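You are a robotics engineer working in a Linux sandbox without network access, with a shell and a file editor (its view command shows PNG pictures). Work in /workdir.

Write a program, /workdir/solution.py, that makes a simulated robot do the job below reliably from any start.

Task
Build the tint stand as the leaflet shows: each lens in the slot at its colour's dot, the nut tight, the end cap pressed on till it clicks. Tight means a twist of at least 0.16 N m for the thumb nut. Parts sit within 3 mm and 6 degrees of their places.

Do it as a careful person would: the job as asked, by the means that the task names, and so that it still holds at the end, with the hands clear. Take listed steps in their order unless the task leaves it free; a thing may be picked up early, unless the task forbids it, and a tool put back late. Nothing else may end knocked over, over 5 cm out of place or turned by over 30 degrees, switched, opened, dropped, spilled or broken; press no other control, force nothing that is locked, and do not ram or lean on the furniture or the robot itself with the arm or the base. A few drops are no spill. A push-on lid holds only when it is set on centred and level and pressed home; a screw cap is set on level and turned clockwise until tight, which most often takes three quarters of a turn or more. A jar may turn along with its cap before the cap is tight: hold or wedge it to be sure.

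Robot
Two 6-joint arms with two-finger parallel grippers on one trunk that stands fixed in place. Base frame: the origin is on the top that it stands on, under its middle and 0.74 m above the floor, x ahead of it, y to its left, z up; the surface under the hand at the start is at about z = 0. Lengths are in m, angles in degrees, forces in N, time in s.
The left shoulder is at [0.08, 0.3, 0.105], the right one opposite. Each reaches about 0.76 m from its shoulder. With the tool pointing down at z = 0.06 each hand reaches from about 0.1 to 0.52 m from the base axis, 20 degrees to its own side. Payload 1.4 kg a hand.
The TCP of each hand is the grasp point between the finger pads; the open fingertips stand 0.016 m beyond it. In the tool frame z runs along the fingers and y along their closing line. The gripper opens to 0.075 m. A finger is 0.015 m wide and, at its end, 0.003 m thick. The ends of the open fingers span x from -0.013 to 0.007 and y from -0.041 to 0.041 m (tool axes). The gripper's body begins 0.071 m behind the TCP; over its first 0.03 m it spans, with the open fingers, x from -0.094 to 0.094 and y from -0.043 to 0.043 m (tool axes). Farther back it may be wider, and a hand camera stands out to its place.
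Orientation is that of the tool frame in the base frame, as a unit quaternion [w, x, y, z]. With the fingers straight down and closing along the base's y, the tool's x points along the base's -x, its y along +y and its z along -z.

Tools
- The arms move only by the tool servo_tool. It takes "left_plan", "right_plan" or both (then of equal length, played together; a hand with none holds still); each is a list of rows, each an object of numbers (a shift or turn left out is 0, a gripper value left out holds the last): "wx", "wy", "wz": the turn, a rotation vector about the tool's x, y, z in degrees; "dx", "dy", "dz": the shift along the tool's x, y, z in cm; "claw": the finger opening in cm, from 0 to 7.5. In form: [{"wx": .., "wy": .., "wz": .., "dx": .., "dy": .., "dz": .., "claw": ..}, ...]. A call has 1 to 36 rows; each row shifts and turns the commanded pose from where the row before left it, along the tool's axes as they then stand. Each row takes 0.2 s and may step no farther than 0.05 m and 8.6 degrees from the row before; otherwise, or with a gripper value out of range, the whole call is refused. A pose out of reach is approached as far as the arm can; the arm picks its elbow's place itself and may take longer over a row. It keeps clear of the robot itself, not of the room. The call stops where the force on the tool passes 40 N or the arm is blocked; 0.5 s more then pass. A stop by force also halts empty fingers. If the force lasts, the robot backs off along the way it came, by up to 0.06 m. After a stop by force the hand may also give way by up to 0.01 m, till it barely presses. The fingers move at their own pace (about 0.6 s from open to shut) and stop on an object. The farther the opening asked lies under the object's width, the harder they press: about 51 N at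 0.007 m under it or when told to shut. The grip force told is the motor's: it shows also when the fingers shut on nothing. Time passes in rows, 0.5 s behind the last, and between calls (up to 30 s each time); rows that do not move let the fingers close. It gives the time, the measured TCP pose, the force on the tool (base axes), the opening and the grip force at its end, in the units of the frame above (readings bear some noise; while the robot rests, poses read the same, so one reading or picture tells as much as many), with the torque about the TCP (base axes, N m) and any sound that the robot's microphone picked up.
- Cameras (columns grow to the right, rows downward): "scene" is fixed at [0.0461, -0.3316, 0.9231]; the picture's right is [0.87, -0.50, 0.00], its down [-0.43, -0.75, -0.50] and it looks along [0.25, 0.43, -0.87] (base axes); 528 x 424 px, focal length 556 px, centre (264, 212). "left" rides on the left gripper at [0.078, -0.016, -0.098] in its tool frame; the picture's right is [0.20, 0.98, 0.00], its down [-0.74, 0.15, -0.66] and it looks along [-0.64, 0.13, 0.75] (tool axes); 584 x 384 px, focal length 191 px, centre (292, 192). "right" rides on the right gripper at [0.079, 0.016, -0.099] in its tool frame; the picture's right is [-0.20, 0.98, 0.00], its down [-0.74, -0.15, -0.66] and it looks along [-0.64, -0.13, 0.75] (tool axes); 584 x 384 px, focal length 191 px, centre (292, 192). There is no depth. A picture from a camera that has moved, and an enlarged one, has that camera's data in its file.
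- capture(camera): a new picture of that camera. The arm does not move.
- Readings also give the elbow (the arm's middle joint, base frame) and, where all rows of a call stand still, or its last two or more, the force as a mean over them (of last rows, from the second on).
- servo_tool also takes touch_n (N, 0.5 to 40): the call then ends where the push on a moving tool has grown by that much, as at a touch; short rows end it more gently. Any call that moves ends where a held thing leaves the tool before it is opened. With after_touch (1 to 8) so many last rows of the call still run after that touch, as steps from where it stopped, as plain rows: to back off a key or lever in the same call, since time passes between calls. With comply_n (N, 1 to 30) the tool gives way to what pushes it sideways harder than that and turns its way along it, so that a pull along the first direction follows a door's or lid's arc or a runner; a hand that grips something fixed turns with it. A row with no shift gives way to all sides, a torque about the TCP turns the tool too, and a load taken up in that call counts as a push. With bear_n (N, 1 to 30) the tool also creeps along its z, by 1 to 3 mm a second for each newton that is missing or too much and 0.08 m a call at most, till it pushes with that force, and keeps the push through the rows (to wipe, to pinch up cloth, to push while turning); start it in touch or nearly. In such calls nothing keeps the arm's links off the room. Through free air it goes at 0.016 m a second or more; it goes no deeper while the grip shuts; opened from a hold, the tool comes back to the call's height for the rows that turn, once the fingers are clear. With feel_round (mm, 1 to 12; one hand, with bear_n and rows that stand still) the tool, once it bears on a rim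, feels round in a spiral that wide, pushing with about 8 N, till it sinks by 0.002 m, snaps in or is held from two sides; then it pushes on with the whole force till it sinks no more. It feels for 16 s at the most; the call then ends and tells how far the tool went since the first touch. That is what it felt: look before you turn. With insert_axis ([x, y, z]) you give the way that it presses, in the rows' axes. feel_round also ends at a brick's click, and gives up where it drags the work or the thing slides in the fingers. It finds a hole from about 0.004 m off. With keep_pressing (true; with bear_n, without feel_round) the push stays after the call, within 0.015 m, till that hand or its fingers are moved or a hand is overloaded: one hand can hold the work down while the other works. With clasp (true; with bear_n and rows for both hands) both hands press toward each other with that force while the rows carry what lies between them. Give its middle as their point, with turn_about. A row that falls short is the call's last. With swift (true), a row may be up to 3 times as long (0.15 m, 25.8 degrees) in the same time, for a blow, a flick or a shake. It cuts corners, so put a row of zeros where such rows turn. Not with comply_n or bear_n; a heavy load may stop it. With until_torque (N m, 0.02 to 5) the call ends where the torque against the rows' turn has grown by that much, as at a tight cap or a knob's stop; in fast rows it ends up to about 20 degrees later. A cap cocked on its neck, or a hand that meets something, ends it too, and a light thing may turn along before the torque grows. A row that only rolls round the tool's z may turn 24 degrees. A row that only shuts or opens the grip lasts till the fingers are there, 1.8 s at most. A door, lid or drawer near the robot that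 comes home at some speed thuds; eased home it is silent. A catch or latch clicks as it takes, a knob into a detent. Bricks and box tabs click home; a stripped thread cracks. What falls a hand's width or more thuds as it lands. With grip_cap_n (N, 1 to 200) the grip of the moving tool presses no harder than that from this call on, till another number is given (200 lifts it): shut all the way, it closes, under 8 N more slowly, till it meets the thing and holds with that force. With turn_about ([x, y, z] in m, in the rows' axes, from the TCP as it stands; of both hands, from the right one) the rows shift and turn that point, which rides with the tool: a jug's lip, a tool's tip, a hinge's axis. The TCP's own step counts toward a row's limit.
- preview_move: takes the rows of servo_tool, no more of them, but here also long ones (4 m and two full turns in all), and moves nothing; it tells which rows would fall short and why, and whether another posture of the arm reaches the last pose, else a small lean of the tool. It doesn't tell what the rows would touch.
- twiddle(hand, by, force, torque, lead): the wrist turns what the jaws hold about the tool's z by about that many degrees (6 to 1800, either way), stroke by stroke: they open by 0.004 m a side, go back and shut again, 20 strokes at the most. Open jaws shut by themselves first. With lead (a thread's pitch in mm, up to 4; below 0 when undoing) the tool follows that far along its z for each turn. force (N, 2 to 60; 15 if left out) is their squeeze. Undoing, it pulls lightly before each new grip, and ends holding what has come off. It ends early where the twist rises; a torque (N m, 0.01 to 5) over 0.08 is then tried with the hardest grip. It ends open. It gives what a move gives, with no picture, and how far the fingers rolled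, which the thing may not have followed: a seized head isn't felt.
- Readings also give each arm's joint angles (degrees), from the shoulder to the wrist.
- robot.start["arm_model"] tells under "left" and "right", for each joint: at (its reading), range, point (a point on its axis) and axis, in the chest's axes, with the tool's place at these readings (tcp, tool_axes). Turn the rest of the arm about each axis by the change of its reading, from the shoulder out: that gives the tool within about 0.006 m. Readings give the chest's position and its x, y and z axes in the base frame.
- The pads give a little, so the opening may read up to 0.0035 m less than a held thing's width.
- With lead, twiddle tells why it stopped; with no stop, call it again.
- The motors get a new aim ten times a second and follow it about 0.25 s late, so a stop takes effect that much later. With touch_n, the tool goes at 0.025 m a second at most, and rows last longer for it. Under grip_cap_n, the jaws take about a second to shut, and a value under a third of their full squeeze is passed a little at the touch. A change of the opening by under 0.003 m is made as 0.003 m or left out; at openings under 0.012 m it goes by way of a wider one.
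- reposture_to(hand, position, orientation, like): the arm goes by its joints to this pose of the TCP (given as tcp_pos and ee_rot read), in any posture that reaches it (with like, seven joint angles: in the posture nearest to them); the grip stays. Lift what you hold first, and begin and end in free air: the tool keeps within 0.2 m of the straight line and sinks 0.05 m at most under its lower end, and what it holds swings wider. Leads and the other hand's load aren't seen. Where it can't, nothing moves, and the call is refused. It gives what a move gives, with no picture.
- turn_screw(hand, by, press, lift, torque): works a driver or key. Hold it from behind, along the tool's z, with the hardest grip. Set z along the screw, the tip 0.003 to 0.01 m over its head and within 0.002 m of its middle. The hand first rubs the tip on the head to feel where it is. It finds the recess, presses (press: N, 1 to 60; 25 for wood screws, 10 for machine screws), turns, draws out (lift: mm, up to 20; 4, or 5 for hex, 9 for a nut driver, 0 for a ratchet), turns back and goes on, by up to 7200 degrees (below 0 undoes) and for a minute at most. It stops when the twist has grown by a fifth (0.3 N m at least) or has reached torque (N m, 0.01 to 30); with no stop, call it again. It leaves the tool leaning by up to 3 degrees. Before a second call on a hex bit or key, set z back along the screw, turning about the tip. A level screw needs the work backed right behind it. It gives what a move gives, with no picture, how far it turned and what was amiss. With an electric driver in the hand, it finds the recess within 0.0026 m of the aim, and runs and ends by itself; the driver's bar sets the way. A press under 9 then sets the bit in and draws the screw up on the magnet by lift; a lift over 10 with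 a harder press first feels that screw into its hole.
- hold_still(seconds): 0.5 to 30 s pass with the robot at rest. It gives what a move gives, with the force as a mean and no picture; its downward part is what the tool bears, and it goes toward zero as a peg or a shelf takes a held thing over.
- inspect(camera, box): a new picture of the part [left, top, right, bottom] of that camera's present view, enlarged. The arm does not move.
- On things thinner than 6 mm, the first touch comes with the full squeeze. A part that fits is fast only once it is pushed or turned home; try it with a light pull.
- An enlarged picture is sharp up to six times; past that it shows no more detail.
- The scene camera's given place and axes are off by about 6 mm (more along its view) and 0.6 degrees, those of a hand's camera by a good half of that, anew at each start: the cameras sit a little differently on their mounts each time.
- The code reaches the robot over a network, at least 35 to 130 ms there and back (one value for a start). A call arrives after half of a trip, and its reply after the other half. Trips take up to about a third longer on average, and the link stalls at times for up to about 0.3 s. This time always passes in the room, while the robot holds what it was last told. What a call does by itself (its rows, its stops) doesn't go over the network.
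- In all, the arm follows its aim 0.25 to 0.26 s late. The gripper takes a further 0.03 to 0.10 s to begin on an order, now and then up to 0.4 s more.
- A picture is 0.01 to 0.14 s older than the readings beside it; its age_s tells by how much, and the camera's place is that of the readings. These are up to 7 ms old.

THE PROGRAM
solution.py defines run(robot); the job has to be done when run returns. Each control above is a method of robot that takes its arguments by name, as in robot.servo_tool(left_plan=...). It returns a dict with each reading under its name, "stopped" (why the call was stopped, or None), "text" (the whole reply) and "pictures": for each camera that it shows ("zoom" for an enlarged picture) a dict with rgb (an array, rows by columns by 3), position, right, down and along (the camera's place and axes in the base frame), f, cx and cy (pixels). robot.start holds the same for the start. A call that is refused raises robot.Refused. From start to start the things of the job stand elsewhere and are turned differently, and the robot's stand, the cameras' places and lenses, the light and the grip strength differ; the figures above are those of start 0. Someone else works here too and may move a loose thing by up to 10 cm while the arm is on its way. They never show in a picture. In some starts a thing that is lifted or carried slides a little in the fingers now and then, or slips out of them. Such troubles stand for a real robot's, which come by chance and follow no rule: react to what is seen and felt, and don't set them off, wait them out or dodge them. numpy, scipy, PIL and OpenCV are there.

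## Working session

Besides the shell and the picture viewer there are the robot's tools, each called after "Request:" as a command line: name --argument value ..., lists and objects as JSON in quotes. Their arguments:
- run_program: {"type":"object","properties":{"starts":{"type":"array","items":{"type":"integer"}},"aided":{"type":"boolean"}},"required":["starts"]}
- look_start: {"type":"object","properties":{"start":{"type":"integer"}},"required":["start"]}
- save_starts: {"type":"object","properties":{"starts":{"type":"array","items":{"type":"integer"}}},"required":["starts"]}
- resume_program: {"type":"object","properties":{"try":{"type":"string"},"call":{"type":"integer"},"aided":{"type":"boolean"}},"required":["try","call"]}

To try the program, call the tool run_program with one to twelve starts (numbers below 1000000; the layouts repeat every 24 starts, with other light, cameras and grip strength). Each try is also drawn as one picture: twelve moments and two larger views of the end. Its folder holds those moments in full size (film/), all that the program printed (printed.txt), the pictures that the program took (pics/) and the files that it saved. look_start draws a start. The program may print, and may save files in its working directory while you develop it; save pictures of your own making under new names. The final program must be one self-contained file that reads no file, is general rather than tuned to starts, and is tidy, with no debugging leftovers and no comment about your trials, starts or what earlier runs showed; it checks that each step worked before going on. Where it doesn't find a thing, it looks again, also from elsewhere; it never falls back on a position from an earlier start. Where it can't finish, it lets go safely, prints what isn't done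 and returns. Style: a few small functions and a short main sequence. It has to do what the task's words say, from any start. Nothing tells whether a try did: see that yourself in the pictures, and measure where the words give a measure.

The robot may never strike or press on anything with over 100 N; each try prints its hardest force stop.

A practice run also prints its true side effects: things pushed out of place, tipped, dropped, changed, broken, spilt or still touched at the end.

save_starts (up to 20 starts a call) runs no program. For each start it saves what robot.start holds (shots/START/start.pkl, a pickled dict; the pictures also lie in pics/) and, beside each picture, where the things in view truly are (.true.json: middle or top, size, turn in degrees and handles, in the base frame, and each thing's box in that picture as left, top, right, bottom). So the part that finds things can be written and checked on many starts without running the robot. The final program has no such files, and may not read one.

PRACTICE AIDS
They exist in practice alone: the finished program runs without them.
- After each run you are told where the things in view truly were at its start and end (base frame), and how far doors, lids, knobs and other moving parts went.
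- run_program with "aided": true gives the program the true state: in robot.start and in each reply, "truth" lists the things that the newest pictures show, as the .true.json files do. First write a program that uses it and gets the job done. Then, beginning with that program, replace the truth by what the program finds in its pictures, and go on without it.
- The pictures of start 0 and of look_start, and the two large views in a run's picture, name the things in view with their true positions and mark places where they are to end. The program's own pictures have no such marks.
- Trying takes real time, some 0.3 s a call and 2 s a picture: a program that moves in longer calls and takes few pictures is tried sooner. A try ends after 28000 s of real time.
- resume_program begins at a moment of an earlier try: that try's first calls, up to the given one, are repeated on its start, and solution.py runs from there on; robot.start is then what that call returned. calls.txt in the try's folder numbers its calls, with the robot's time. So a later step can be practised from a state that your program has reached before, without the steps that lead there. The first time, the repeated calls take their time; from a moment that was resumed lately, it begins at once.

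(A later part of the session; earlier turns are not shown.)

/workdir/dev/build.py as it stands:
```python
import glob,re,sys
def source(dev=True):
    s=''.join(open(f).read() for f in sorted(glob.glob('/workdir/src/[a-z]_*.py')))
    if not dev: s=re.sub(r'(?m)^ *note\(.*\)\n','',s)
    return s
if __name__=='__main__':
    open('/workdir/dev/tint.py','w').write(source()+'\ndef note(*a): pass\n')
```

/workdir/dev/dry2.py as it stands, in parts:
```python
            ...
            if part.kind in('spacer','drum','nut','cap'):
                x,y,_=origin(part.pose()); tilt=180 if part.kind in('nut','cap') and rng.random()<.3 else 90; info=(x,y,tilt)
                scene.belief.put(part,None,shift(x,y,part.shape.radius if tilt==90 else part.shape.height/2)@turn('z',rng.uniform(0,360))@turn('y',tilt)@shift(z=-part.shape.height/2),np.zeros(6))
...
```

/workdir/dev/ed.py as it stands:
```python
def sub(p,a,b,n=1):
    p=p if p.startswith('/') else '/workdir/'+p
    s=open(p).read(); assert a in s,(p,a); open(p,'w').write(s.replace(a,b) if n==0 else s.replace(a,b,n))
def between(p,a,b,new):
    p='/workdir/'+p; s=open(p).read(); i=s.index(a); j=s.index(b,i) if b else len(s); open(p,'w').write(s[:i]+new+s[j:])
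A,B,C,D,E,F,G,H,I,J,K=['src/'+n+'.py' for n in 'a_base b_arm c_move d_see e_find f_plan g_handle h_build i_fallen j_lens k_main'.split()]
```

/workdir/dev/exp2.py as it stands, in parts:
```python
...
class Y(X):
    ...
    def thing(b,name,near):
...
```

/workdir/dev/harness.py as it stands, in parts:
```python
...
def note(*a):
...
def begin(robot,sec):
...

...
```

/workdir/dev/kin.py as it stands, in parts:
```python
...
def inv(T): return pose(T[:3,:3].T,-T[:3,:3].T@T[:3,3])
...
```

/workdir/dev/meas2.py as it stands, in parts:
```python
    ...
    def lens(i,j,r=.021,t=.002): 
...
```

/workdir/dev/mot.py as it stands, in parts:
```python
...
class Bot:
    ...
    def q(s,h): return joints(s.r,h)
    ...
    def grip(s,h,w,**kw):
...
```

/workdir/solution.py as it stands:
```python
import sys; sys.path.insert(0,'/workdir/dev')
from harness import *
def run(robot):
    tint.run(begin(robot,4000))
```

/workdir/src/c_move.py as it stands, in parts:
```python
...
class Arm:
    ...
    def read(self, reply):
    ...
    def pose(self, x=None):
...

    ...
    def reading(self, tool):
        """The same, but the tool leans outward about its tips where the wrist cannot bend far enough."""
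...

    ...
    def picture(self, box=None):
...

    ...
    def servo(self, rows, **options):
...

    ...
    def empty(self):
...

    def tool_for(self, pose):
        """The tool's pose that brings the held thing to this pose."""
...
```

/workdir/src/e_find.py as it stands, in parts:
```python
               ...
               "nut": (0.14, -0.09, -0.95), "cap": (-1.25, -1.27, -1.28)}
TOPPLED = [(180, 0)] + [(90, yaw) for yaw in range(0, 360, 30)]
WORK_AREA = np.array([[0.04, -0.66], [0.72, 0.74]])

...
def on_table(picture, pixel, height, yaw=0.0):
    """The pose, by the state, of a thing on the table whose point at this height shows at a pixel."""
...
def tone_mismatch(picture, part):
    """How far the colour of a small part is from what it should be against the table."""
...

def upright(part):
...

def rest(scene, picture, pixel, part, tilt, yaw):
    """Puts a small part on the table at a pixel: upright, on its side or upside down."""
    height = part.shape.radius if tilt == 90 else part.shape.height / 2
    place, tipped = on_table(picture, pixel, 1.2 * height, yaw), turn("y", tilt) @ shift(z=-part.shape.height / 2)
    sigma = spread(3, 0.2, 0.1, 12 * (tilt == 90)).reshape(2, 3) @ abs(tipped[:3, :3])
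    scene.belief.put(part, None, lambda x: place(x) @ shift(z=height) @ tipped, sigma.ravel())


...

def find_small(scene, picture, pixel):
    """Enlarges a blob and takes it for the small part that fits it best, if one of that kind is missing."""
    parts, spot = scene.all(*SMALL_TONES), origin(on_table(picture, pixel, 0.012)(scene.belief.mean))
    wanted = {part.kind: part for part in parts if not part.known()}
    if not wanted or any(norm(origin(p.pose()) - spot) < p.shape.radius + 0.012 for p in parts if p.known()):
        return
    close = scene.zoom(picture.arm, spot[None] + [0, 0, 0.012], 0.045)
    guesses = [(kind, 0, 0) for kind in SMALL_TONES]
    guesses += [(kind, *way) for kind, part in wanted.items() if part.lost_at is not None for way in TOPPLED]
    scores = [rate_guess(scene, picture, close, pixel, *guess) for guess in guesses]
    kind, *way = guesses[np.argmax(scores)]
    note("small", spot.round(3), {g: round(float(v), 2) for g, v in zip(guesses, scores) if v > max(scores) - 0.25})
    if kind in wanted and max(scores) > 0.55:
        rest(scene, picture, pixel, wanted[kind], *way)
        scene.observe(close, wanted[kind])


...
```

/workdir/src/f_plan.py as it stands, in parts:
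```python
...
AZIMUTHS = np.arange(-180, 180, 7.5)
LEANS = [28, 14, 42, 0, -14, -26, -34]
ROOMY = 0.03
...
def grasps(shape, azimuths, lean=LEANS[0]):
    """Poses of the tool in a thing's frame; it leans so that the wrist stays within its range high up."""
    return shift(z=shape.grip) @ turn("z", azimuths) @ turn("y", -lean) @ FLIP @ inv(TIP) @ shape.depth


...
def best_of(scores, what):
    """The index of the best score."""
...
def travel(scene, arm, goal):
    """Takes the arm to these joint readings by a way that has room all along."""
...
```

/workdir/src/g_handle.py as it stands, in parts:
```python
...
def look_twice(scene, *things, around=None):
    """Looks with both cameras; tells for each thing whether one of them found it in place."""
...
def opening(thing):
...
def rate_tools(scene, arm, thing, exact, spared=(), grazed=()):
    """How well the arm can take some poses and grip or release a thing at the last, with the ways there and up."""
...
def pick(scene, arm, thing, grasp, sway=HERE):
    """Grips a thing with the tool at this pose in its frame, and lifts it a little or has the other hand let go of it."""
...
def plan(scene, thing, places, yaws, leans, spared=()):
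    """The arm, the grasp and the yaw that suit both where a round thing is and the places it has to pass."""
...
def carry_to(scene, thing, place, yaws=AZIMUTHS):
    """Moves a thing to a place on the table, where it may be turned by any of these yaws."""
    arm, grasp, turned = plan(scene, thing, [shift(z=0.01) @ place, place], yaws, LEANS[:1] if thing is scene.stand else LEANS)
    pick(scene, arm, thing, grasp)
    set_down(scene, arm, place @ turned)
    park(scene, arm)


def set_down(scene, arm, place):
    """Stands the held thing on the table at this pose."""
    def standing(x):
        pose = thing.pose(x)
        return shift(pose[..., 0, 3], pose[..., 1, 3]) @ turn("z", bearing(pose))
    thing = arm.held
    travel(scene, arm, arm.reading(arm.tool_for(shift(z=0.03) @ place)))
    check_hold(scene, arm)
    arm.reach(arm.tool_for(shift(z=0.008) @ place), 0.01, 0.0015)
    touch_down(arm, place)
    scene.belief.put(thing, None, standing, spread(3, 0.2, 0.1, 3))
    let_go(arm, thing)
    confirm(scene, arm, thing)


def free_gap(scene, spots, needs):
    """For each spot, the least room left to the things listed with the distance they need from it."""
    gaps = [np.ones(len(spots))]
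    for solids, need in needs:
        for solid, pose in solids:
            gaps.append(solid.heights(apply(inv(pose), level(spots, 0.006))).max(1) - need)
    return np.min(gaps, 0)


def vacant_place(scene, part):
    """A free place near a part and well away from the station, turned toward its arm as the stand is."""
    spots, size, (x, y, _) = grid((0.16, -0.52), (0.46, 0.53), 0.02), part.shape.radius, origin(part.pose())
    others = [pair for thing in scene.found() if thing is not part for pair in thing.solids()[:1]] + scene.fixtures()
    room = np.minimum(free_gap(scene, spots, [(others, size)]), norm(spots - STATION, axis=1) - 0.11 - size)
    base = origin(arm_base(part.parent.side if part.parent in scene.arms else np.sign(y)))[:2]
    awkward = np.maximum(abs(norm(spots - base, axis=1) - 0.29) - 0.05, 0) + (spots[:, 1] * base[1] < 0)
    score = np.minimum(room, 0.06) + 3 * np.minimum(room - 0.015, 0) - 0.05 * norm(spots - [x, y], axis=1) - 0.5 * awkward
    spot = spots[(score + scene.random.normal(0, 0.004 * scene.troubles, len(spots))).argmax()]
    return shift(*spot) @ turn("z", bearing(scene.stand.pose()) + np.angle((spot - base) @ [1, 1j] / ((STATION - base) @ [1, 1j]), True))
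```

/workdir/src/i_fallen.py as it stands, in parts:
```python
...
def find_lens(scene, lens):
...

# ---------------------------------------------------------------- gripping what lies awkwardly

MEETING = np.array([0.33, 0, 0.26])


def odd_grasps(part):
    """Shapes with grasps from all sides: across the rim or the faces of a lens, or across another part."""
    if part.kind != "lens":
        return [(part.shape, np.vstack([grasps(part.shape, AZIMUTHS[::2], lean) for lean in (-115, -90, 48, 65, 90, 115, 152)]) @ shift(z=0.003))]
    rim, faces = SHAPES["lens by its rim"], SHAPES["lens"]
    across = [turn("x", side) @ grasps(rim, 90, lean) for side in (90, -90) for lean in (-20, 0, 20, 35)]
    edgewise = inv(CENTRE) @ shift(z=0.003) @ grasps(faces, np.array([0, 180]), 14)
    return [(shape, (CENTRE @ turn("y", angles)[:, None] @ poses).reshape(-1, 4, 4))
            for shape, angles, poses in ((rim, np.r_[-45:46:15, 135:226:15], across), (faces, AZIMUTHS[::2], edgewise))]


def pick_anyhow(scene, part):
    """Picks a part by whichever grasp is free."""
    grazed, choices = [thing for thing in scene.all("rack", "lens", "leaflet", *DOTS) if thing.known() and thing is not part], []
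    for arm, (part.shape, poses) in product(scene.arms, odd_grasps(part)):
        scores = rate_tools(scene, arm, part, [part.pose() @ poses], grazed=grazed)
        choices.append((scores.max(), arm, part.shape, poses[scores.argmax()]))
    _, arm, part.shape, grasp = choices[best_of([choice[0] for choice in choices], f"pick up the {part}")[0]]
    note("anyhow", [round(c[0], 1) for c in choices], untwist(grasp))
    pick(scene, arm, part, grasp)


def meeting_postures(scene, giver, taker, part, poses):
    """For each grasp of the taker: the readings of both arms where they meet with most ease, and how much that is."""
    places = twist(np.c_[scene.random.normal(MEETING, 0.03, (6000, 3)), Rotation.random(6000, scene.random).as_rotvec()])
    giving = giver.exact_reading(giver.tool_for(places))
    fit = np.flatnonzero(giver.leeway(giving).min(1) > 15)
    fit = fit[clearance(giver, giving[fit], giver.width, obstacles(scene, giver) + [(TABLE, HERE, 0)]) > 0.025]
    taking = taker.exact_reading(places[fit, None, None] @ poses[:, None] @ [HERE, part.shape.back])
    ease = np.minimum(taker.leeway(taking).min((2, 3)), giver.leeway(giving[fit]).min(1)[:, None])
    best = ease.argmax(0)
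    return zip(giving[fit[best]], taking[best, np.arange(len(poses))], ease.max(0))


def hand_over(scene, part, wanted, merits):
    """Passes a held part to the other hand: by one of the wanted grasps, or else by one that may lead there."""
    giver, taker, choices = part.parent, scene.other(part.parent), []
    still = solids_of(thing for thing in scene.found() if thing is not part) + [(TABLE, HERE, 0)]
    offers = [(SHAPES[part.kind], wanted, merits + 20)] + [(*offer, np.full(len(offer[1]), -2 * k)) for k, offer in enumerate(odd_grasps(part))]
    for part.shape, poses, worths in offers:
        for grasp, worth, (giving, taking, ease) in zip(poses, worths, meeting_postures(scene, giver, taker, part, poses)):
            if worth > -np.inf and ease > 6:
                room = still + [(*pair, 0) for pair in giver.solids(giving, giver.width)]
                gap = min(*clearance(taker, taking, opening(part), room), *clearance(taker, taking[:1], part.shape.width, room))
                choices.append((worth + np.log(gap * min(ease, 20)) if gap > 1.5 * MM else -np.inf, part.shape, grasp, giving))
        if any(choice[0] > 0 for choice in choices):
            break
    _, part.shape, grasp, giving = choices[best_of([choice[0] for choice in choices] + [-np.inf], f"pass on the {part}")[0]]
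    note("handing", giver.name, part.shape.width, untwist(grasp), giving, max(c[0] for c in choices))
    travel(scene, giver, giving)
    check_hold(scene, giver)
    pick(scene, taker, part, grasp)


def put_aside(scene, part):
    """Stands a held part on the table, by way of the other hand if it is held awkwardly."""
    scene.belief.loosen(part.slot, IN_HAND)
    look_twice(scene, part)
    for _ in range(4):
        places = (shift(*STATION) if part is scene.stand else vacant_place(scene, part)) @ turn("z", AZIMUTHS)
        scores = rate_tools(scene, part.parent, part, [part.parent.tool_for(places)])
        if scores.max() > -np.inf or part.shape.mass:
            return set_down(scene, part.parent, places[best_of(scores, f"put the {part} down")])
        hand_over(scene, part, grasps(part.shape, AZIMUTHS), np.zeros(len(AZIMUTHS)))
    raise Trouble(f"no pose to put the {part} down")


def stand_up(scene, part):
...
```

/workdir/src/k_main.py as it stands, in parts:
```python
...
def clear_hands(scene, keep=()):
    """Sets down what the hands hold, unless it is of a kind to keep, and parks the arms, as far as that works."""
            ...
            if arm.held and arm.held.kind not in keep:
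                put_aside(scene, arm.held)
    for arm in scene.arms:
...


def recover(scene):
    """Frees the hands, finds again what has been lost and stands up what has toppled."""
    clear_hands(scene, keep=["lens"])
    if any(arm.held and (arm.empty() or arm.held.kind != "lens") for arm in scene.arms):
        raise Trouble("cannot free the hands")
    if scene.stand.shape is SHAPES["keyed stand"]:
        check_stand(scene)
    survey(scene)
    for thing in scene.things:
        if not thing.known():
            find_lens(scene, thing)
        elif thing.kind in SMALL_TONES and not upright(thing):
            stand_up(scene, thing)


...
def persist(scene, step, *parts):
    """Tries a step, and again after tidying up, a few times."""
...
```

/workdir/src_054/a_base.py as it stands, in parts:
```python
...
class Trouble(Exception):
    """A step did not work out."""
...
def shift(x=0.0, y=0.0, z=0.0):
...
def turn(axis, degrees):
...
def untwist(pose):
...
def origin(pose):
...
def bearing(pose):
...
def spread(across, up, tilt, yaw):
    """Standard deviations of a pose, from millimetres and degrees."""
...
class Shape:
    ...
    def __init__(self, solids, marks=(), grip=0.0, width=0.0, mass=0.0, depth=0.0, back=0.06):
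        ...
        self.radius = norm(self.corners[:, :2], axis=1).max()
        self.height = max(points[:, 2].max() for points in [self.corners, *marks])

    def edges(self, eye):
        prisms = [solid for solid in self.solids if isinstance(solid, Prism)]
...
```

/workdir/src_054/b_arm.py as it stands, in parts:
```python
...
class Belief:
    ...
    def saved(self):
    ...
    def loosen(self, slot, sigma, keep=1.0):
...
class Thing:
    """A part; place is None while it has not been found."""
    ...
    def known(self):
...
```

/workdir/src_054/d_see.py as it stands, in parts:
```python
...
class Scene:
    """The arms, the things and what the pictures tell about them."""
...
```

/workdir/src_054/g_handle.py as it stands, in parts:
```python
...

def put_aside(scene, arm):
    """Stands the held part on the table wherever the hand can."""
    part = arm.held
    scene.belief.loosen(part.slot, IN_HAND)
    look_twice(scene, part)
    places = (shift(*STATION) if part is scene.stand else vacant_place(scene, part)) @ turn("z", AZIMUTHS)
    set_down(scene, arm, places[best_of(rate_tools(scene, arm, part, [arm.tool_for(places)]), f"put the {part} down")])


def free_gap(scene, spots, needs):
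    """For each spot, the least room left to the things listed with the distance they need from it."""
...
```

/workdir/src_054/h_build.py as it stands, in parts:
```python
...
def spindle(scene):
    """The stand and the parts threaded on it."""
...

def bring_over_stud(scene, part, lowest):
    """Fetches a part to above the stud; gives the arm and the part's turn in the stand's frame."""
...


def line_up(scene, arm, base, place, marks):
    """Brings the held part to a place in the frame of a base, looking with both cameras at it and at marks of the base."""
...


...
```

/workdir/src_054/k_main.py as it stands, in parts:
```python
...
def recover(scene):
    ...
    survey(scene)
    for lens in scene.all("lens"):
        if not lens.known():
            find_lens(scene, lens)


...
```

```bash
cd /workdir && cat > tmp.py <<'EOF'
import sys; sys.path.insert(0,'dev')
from ed import *
between(I,"\n\ndef put_aside",None,"")
sub(G,"def free_gap",'''def put_aside(scene, arm):
    """Stands the held part on the table wherever the hand can."""
    part = arm.held
    scene.belief.loosen(part.slot, IN_HAND)
    look_twice(scene, part)
    places = (shift(*STATION) if part is scene.stand else vacant_place(scene, part)) @ turn("z", AZIMUTHS)
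    set_down(scene, arm, places[best_of(rate_tools(scene, arm, part, [arm.tool_for(places)]), f"put the {part} down")])


def free_gap''')
between(I,"# ---------------------------------------------------------------- gripping what","def meeting_postures",'''MEETING = np.array([0.33, 0, 0.26])


def odd_grasps():
    """Grasps of a lens from all sides, across its rim and across its faces, and how well they lead on to the usual ones."""
    rim, faces = SHAPES["lens by its rim"], SHAPES["lens"]
    across = [turn("x", side) @ grasps(rim, 90, lean) for side in (90, -90) for lean in (-20, 0, 20, 35)]
    edgewise = inv(CENTRE) @ shift(z=0.003) @ grasps(faces, np.array([0, 180]), 14)
    for shape, angles, poses in (rim, np.r_[-45:46:15, 135:226:15], across), (faces, AZIMUTHS[::2], edgewise):
        poses = (CENTRE @ turn("y", angles)[:, None] @ poses).reshape(-1, 4, 4)
        yield shape, poses, -2 * abs(poses[:, 2, 1]) - (shape is faces)


def pick_anyhow(scene, lens):
    """Picks a lens by whichever grasp is free."""
    grazed, choices = [thing for thing in scene.all("rack", "lens", "leaflet", *DOTS) if thing.known() and thing is not lens], []
    for arm, (lens.shape, poses, worths) in product(scene.arms, odd_grasps()):
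        scores = rate_tools(scene, arm, lens, [lens.pose() @ poses], grazed=grazed) + worths / 2
        choices.append((scores.max(), arm, lens.shape, poses[scores.argmax()]))
    _, arm, lens.shape, grasp = choices[best_of([choice[0] for choice in choices], f"pick up the {lens}")[0]]
    note("anyhow", [round(c[0], 1) for c in choices], untwist(grasp))
    pick(scene, arm, lens, grasp)


''')
s=open(I).read(); i=s.index("def meeting_postures")
t=s[i:].replace("""[(SHAPES[part.kind], wanted, merits + 20)] + [(*offer, np.full(len(offer[1]), -2 * k)) for k, offer in enumerate(odd_grasps(part))]""","""[(SHAPES["lens"], wanted, merits + 20), *odd_grasps()]""").replace('part','lens')
open(I,'w').write(s[:i]+t)
sub(E,"TOPPLED = [(180, 0)] + [(90, yaw) for yaw in range(0, 360, 30)]\n","")
between(E,"def rest(","def find_small",'''def rest(scene, picture, pixel, part, yaw):
    """Puts a small part on the table at a pixel: upright or, with a yaw, on its side."""
    shape = part.shape
    if yaw is None:
        return scene.belief.put(part, None, on_table(picture, pixel, 0.6 * shape.height), spread(3, 0.2, 0.1, 0))
    place, tipped = on_table(picture, pixel, shape.radius, yaw), shift(-shape.height / 2, 0, shape.radius) @ turn("y", 90)
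    scene.belief.put(part, None, lambda x: place(x) @ tipped, [0.2 * MM, 3 * MM, 3 * MM, 12 * DEG, 0.1 * DEG, 0])


def rate_guess(scene, picture, close, pixel, kind, yaw):
    """How well a small part that rests in this way suits an enlarged picture."""
    belief, before = scene.belief, scene.belief.saved()
    scene.things.append(Thing(belief, kind))
    rest(scene, picture, pixel, scene.things[-1], yaw)
    quality, belief.mean, _ = scene.fit(close, scene.things[-1])
    score = (quality or 0) - 0.5 * tone_mismatch(close, scene.things.pop())
    belief.mean, belief.cov = before
    return score


''')
sub(E,"""    guesses = [(kind, 0, 0) for kind in SMALL_TONES]
    guesses += [(kind, *way) for kind, part in wanted.items() if part.lost_at is not None for way in TOPPLED]
""","""    guesses = [(kind, None) for kind in SMALL_TONES]
    guesses += [(kind, yaw) for kind, part in wanted.items() if part.lost_at is not None for yaw in range(0, 360, 30)]
""")
sub(E,"kind, *way = ","kind, yaw = ")
sub(E,"wanted[kind], *way)","wanted[kind], yaw)")
sub(F,"LEANS = [28, 14, 42, 0, -14, -26, -34]","LEANS, SIDEWAYS = [28, 14, 42, 0, -14, -26, -34], [65, 80, 95, -90]")
sub(F,"""    return shift(z=shape.grip) @ turn("z", azimuths) @ turn("y", -lean) @ FLIP @ inv(TIP) @ shape.depth
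""","""    depth = shape.depth @ shift(z=0.004 * (np.abs(lean) > 60))
    return shift(z=shape.grip) @ turn("z", azimuths) @ turn("y", -lean) @ FLIP @ inv(TIP) @ depth
""")
between(H,"def bring_over_stud","def line_up",'''def fetch_part(scene, part, places, yaws):
    """Picks a part with an arm that can take it to these places, after moving it to where one can."""
    for relays_left in 2, 1, 0:
        try:
            arm, grasp, _ = plan(scene, part, places, yaws, LEANS[:1] if upright(part) else SIDEWAYS, spindle(scene))
            break
        except Trouble:
            if not relays_left:
                raise
            carry_to(scene, part, vacant_place(scene, part))
    pick(scene, arm, part, grasp)


def bring_over_stud(scene, part, lowest):
    """Takes a part to above the stud; gives the arm and the part's turn in the stand's frame."""
    places = [scene.stand.pose() @ shift(z=z) for z in (STUD_TOP + 0.012, lowest)]
    yaws = np.zeros(1) if part.kind in DOTS else AZIMUTHS
    if part.parent not in scene.arms:
        fetch_part(scene, part, places, yaws)
    arm, turns = part.parent, turn("z", yaws)
    scores = rate_tools(scene, arm, part, [arm.tool_for(place @ turns) for place in places], spindle(scene))
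    turned = turns[best_of(scores, f"bring the {part} over the stud")]
    travel(scene, arm, arm.reading(arm.tool_for(places[0] @ turned)))
    return arm, turned


''')
sub(K,"put_aside(scene, arm.held)","put_aside(scene, arm)")
sub(K,"""    \"\"\"Frees the hands, finds again what has been lost and stands up what has toppled.\"\"\"
    clear_hands(scene, keep=["lens"])
    if any(arm.held and (arm.empty() or arm.held.kind != "lens") for arm in scene.arms):
        raise Trouble("cannot free the hands")
""","""    \"\"\"Frees the hands and finds again what has been lost.\"\"\"
    clear_hands(scene, keep=["lens"])
    if any(arm.held and arm.empty() or arm.held is scene.stand for arm in scene.arms):
        raise Trouble("cannot free the hands")
""")
sub(K,"""    for thing in scene.things:
        if not thing.known():
            find_lens(scene, thing)
        elif thing.kind in SMALL_TONES and not upright(thing):
            stand_up(scene, thing)
""","""    for lens in scene.all("lens"):
        if not lens.known():
            find_lens(scene, lens)
""")
sub('dev/dry2.py',"tilt=180 if part.kind in('nut','cap') and rng.random()<.3 else 90","tilt=90")
EOF
python3 tmp.py && python3 dev/build.py && cd dev && (timeout 560 python3 dry2.py 0 2 4 7 8 > ../o1.txt 2>&1 & timeout 560 python3 dry2.py 1 5 6 9 10 > ../o2.txt 2>&1; wait); cat ../o1.txt ../o2.txt | cut -c1-160 | grep -v "ok [0-9]*s \['[lr][0-9.]*'\]"
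```

```text
0 teal False ok 7s ['r-2.5']
0 spacer 90 ok 0s []
0 spacer 90 ok 1s []
0 drum 90 ok 1s []
0 nut 90 ok 1s []
0 cap 90 ok 1s []
2 spacer 90 ok 0s []
2 grey True ok 15s ['r-2.5', 'l-1.0', 'r-2.1', 'l-1.0', 'no pose to seat the grey lens', 'r15.7']
2 spacer 90 ok 0s []
2 drum 90 FAIL no pose to move the drum 2s ['no pose to move the drum', 'no pose to move the drum', 'no pose to move the drum', 'no pose to move the drum', 'no 
4 purple True ok 9s ['r18.0', 'no free way for the left arm']
4 spacer 90 ok 0s []
4 spacer 90 FAIL no pose to move the spacer 3s ['no pose to move the spacer', 'no pose to move the spacer', 'no pose to move the spacer', 'no pose to move the s
7 yellow False ok 11s ['r17.8', 'no free way for the left arm', 'r18.0']
7 pink False FAIL no pose to seat the pink lens 61s ['l-2.1', 'r-1.0', 'l-2.1', 'r-1.0', 'no pose to seat the pink lens', 'l-2.3', 'r-1.3']
7 purple True ok 5s ['r-3.6', 'missed the purple lens', 'r17.0']
7 spacer 90 ok 0s []
7 brown True ok 33s ['l-2.2', 'r-1.3', 'l-2.4', 'r-1.2', 'no pose to seat the brown lens', 'l-2.3', 'r-1.3']
7 spacer 90 ok 0s []
7 drum 90 FAIL no pose to move the drum 4s ['no pose to move the drum', 'no pose to move the drum', 'no pose to move the drum', 'no pose to move the drum', 'no 
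8 purple True ok 3s ['r-2.5']
8 red False FAIL no pose to seat the red lens 61s ['r-2.1', 'l-1.0', 'r-2.2', 'l-1.2', 'no pose to seat the red lens', 'r-2.1', 'l-1.0']
8 spacer 90 ok 1s []
8 spacer 90 ok 1s []
8 drum 90 ok 0s []
8 nut 90 ok 1s []
8 cap 90 FAIL no pose to move the cap 3s ['no pose to move the cap', 'no pose to move the cap', 'no pose to move the cap', 'no pose to move the cap', 'no pose t
1 green True ok 4s ['l-2.5', 'r16.7']
1 orange False FAIL no pose to seat the orange lens 64s ['l-2.3', 'r-1.3', 'l-2.1', 'r-1.0', 'no pose to seat the orange lens', 'l-2.3', 'r-1.3']
1 red True ok 4s ['r12.0', 'missed the red lens', 'r17.6']
1 spacer 90 FAIL no pose to move the spacer 4s ['no pose to move the spacer', 'no pose to move the spacer', 'no pose to move the spacer', 'no pose to move the s
5 spacer 90 ok 0s []
5 spacer 90 FAIL no pose to move the spacer 3s ['no pose to move the spacer', 'no pose to move the spacer', 'no pose to move the spacer', 'no pose to move the s
6 spacer 90 ok 1s []
6 spacer 90 ok 1s []
6 drum 90 FAIL no pose to move the drum 4s ['no pose to move the drum', 'no pose to move the drum', 'no pose to move the drum', 'no pose to move the drum', 'no 
9 teal False ok 14s ['r16.7', 'no free way for the left arm']
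9 spacer 90 ok 1s []
9 spacer 90 ok 1s []
9 drum 90 ok 1s []
9 nut 90 ok 1s []
9 cap 90 ok 1s []
10 teal True ok 3s ['l-2.5']
10 spacer 90 FAIL no pose to move the spacer 4s ['no pose to move the spacer', 'no pose to move the spacer', 'no pose to move the spacer', 'no pose to move the 
```

```bash
cd /workdir && cat > tmp.py <<'EOF'
import sys; sys.path.insert(0,'dev')
from ed import *
sub(I,"-2 * abs(poses[:, 2, 1]) - (shape is faces)","3 * poses[:, 2, 2] - 2 * abs(poses[:, 2, 1]) if shape is rim else np.full(len(poses), -1)")
sub(A,"""        self.height = max(points[:, 2].max() for points in [self.corners, *marks])
""","""        self.height = max(points[:, 2].max() for points in [self.corners, *marks])
        self.on_side = shift(-self.height / 2, 0, self.radius) @ turn("y", 90)
""")
sub(E,"""    place, tipped = on_table(picture, pixel, shape.radius, yaw), shift(-shape.height / 2, 0, shape.radius) @ turn("y", 90)
    scene.belief.put(part, None, lambda x: place(x) @ tipped,""","""    place = on_table(picture, pixel, shape.radius, yaw)
    scene.belief.put(part, None, lambda x: place(x) @ shape.on_side,""")
sub(G,"""    arm, grasp, turned = plan(scene, thing, [shift(z=0.01) @ place, place], yaws, LEANS[:1] if thing is scene.stand else LEANS)
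""","""    choices = (yaws, LEANS[:1] if thing is scene.stand else LEANS) if upright(thing) else (np.zeros(1), SIDEWAYS)
    arm, grasp, turned = plan(scene, thing, [shift(z=0.01) @ place, place], *choices)
""")
sub(G,'''    """Stands the held thing on the table at this pose."""
    def standing(x):
        pose = thing.pose(x)
        return shift(pose[..., 0, 3], pose[..., 1, 3]) @ turn("z", bearing(pose))
''','''    """Puts the held thing on the table at this pose."""
    def resting(x):
        pose = thing.pose(x)
        return shift(pose[..., 0, 3], pose[..., 1, 3]) @ turn("z", bearing(pose @ inv(place))) @ shift(*-place[:2, 3]) @ place
''')
sub(G,"None, standing,","None, resting,")
sub(G,'''"""A free place near a part and well away from the station, turned toward its arm as the stand is."""''','''"""A free place near a part and well away from the station, turned toward its arm as the stand is or lying across."""''')
sub(G,"""    return shift(*spot) @ turn("z", bearing(scene.stand.pose()) + np.angle((spot - base) @ [1, 1j] / ((STATION - base) @ [1, 1j]), True))
""","""    outward, to_station = np.angle(([spot, STATION] - base) @ [1, 1j], True)
    if part.parent is None and not upright(part):
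        return shift(*spot) @ turn("z", outward + scene.random.choice([-80, 80])) @ part.shape.on_side
    return shift(*spot) @ turn("z", bearing(scene.stand.pose()) + outward - to_station)
""")
EOF
python3 tmp.py && python3 dev/build.py && cd dev && (timeout 560 python3 dry2.py 0 2 4 7 8 > ../o1.txt 2>&1 & timeout 560 python3 dry2.py 1 5 6 9 10 > ../o2.txt 2>&1; wait); cat ../o1.txt ../o2.txt | cut -c1-160 | grep -v "ok [0-9]*s \['[lr][0-9.]*'\]" | grep -v 'ok [0-9]*s \[\]'
```

```text
0 teal False ok 6s ['r-2.5']
4 purple True ok 10s ['r18.0', 'no free way for the left arm']
7 yellow False ok 13s ['r17.8', 'no free way for the left arm', 'r18.0']
7 brown True ok 10s ['l16.8', 'no free way for the right arm']
8 purple True ok 7s ['l-2.1', 'r0.19', 'l-2.1']
8 red False ok 5s ['r-2.1', 'l-0.3', 'r17.2']
8 cap 90 FAIL no pose to move the cap 2s ['no pose to move the cap', 'no pose to move the cap', 'no pose to move the cap', 'no pose to move the cap', 'no pose t
1 orange False ok 6s ['l-2.2', 'r-0.6', 'l16.7']
6 red False ok 5s ['r-1.0', 'l-2.1']
9 teal False ok 16s ['r16.7', 'no free way for the left arm']
10 teal True ok 3s ['l-2.5']
10 brown True ok 4s ['l-2.5']
```

```bash
cd /workdir && cat > dev/inject.py <<'EOF'
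import sys; sys.path.insert(0,'/workdir/dev')
from harness import *
def run(robot):
    rng=np.random.default_rng(int(robot.start['left_tcp_pos'][2]*1e4)+int(robot.start['right_tcp_pos'][0]*1e4))
    robot=begin(robot,9000); scene=Scene(robot); done=[]
    lens_steps=[i for i,(s,n) in enumerate(LEAFLET) if s.__name__=='seat_lens']
    targets={int(rng.choice(lens_steps)),int(rng.choice([11,17,18,19,20]))}
    note('targets',[LEAFLET[i][1] for i in targets])
    _pick=tint.pick; armed=[None]
    def pick(scene,arm,thing,*a):
        _pick(scene,arm,thing,*a)
        if thing is armed[0]:
            armed[0]=None; note('!! INJECT',thing)
            if thing.kind!='lens':
                c=shift(*origin(thing.pose())); arm.step(before=shift(z=.01)@c@turn('z',arm.q[0])@turn('x',rng.choice([-48,48]))@turn('z',-arm.q[0])@inv(c))
            arm.servo([{'claw':100*opening(thing)}]); arm.servo([{'claw':0}])
            raise Trouble('injected slip')
    tint.pick=pick
    tint.persist(scene,tint.get_ready)
    for i,(step,name) in enumerate(LEAFLET):
        part=next(t for t in scene.things if name in (t.kind,t.colour) and t not in done)
        armed[0]=part if i in targets else None
        try: tint.persist(scene,step,part)
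        except Trouble as e:
            print('FAILED',name,'injected' if i in targets else 'natural',e); note('!! FAILED',name); tint.clear_hands(scene)
            if part.kind!='lens': return
            for a in scene.arms:
                if a.held: a.held=None; a.grip(.02)
            scene.things.remove(part)
        done.append(part); note('DONE',part,scene,done)
    print('end')
EOF
cp dev/inject.py solution.py && rm -rf src_055 && cp -r src src_055 && grep -n "def watchdog" -A8 dev/mot.py
```

```text
58:def watchdog(sec):
59-    import threading,os,signal,sys
60-    def boom(*a): raise TimeoutError('watchdog')
61-    try: signal.signal(signal.SIGALRM,boom); signal.alarm(int(sec))
62-    except ValueError: print('no alarm')
63-    t=threading.Timer(sec+30,lambda:(sys.stdout.flush(),os._exit(3))); t.daemon=True; t.start()
64-def view(C):
65-    return dict(position=C[:3,3],right=C[:3,0],down=C[:3,1],along=C[:3,2],f=190.8,cx=292,cy=192,rgb=np.zeros((384,584)))
```

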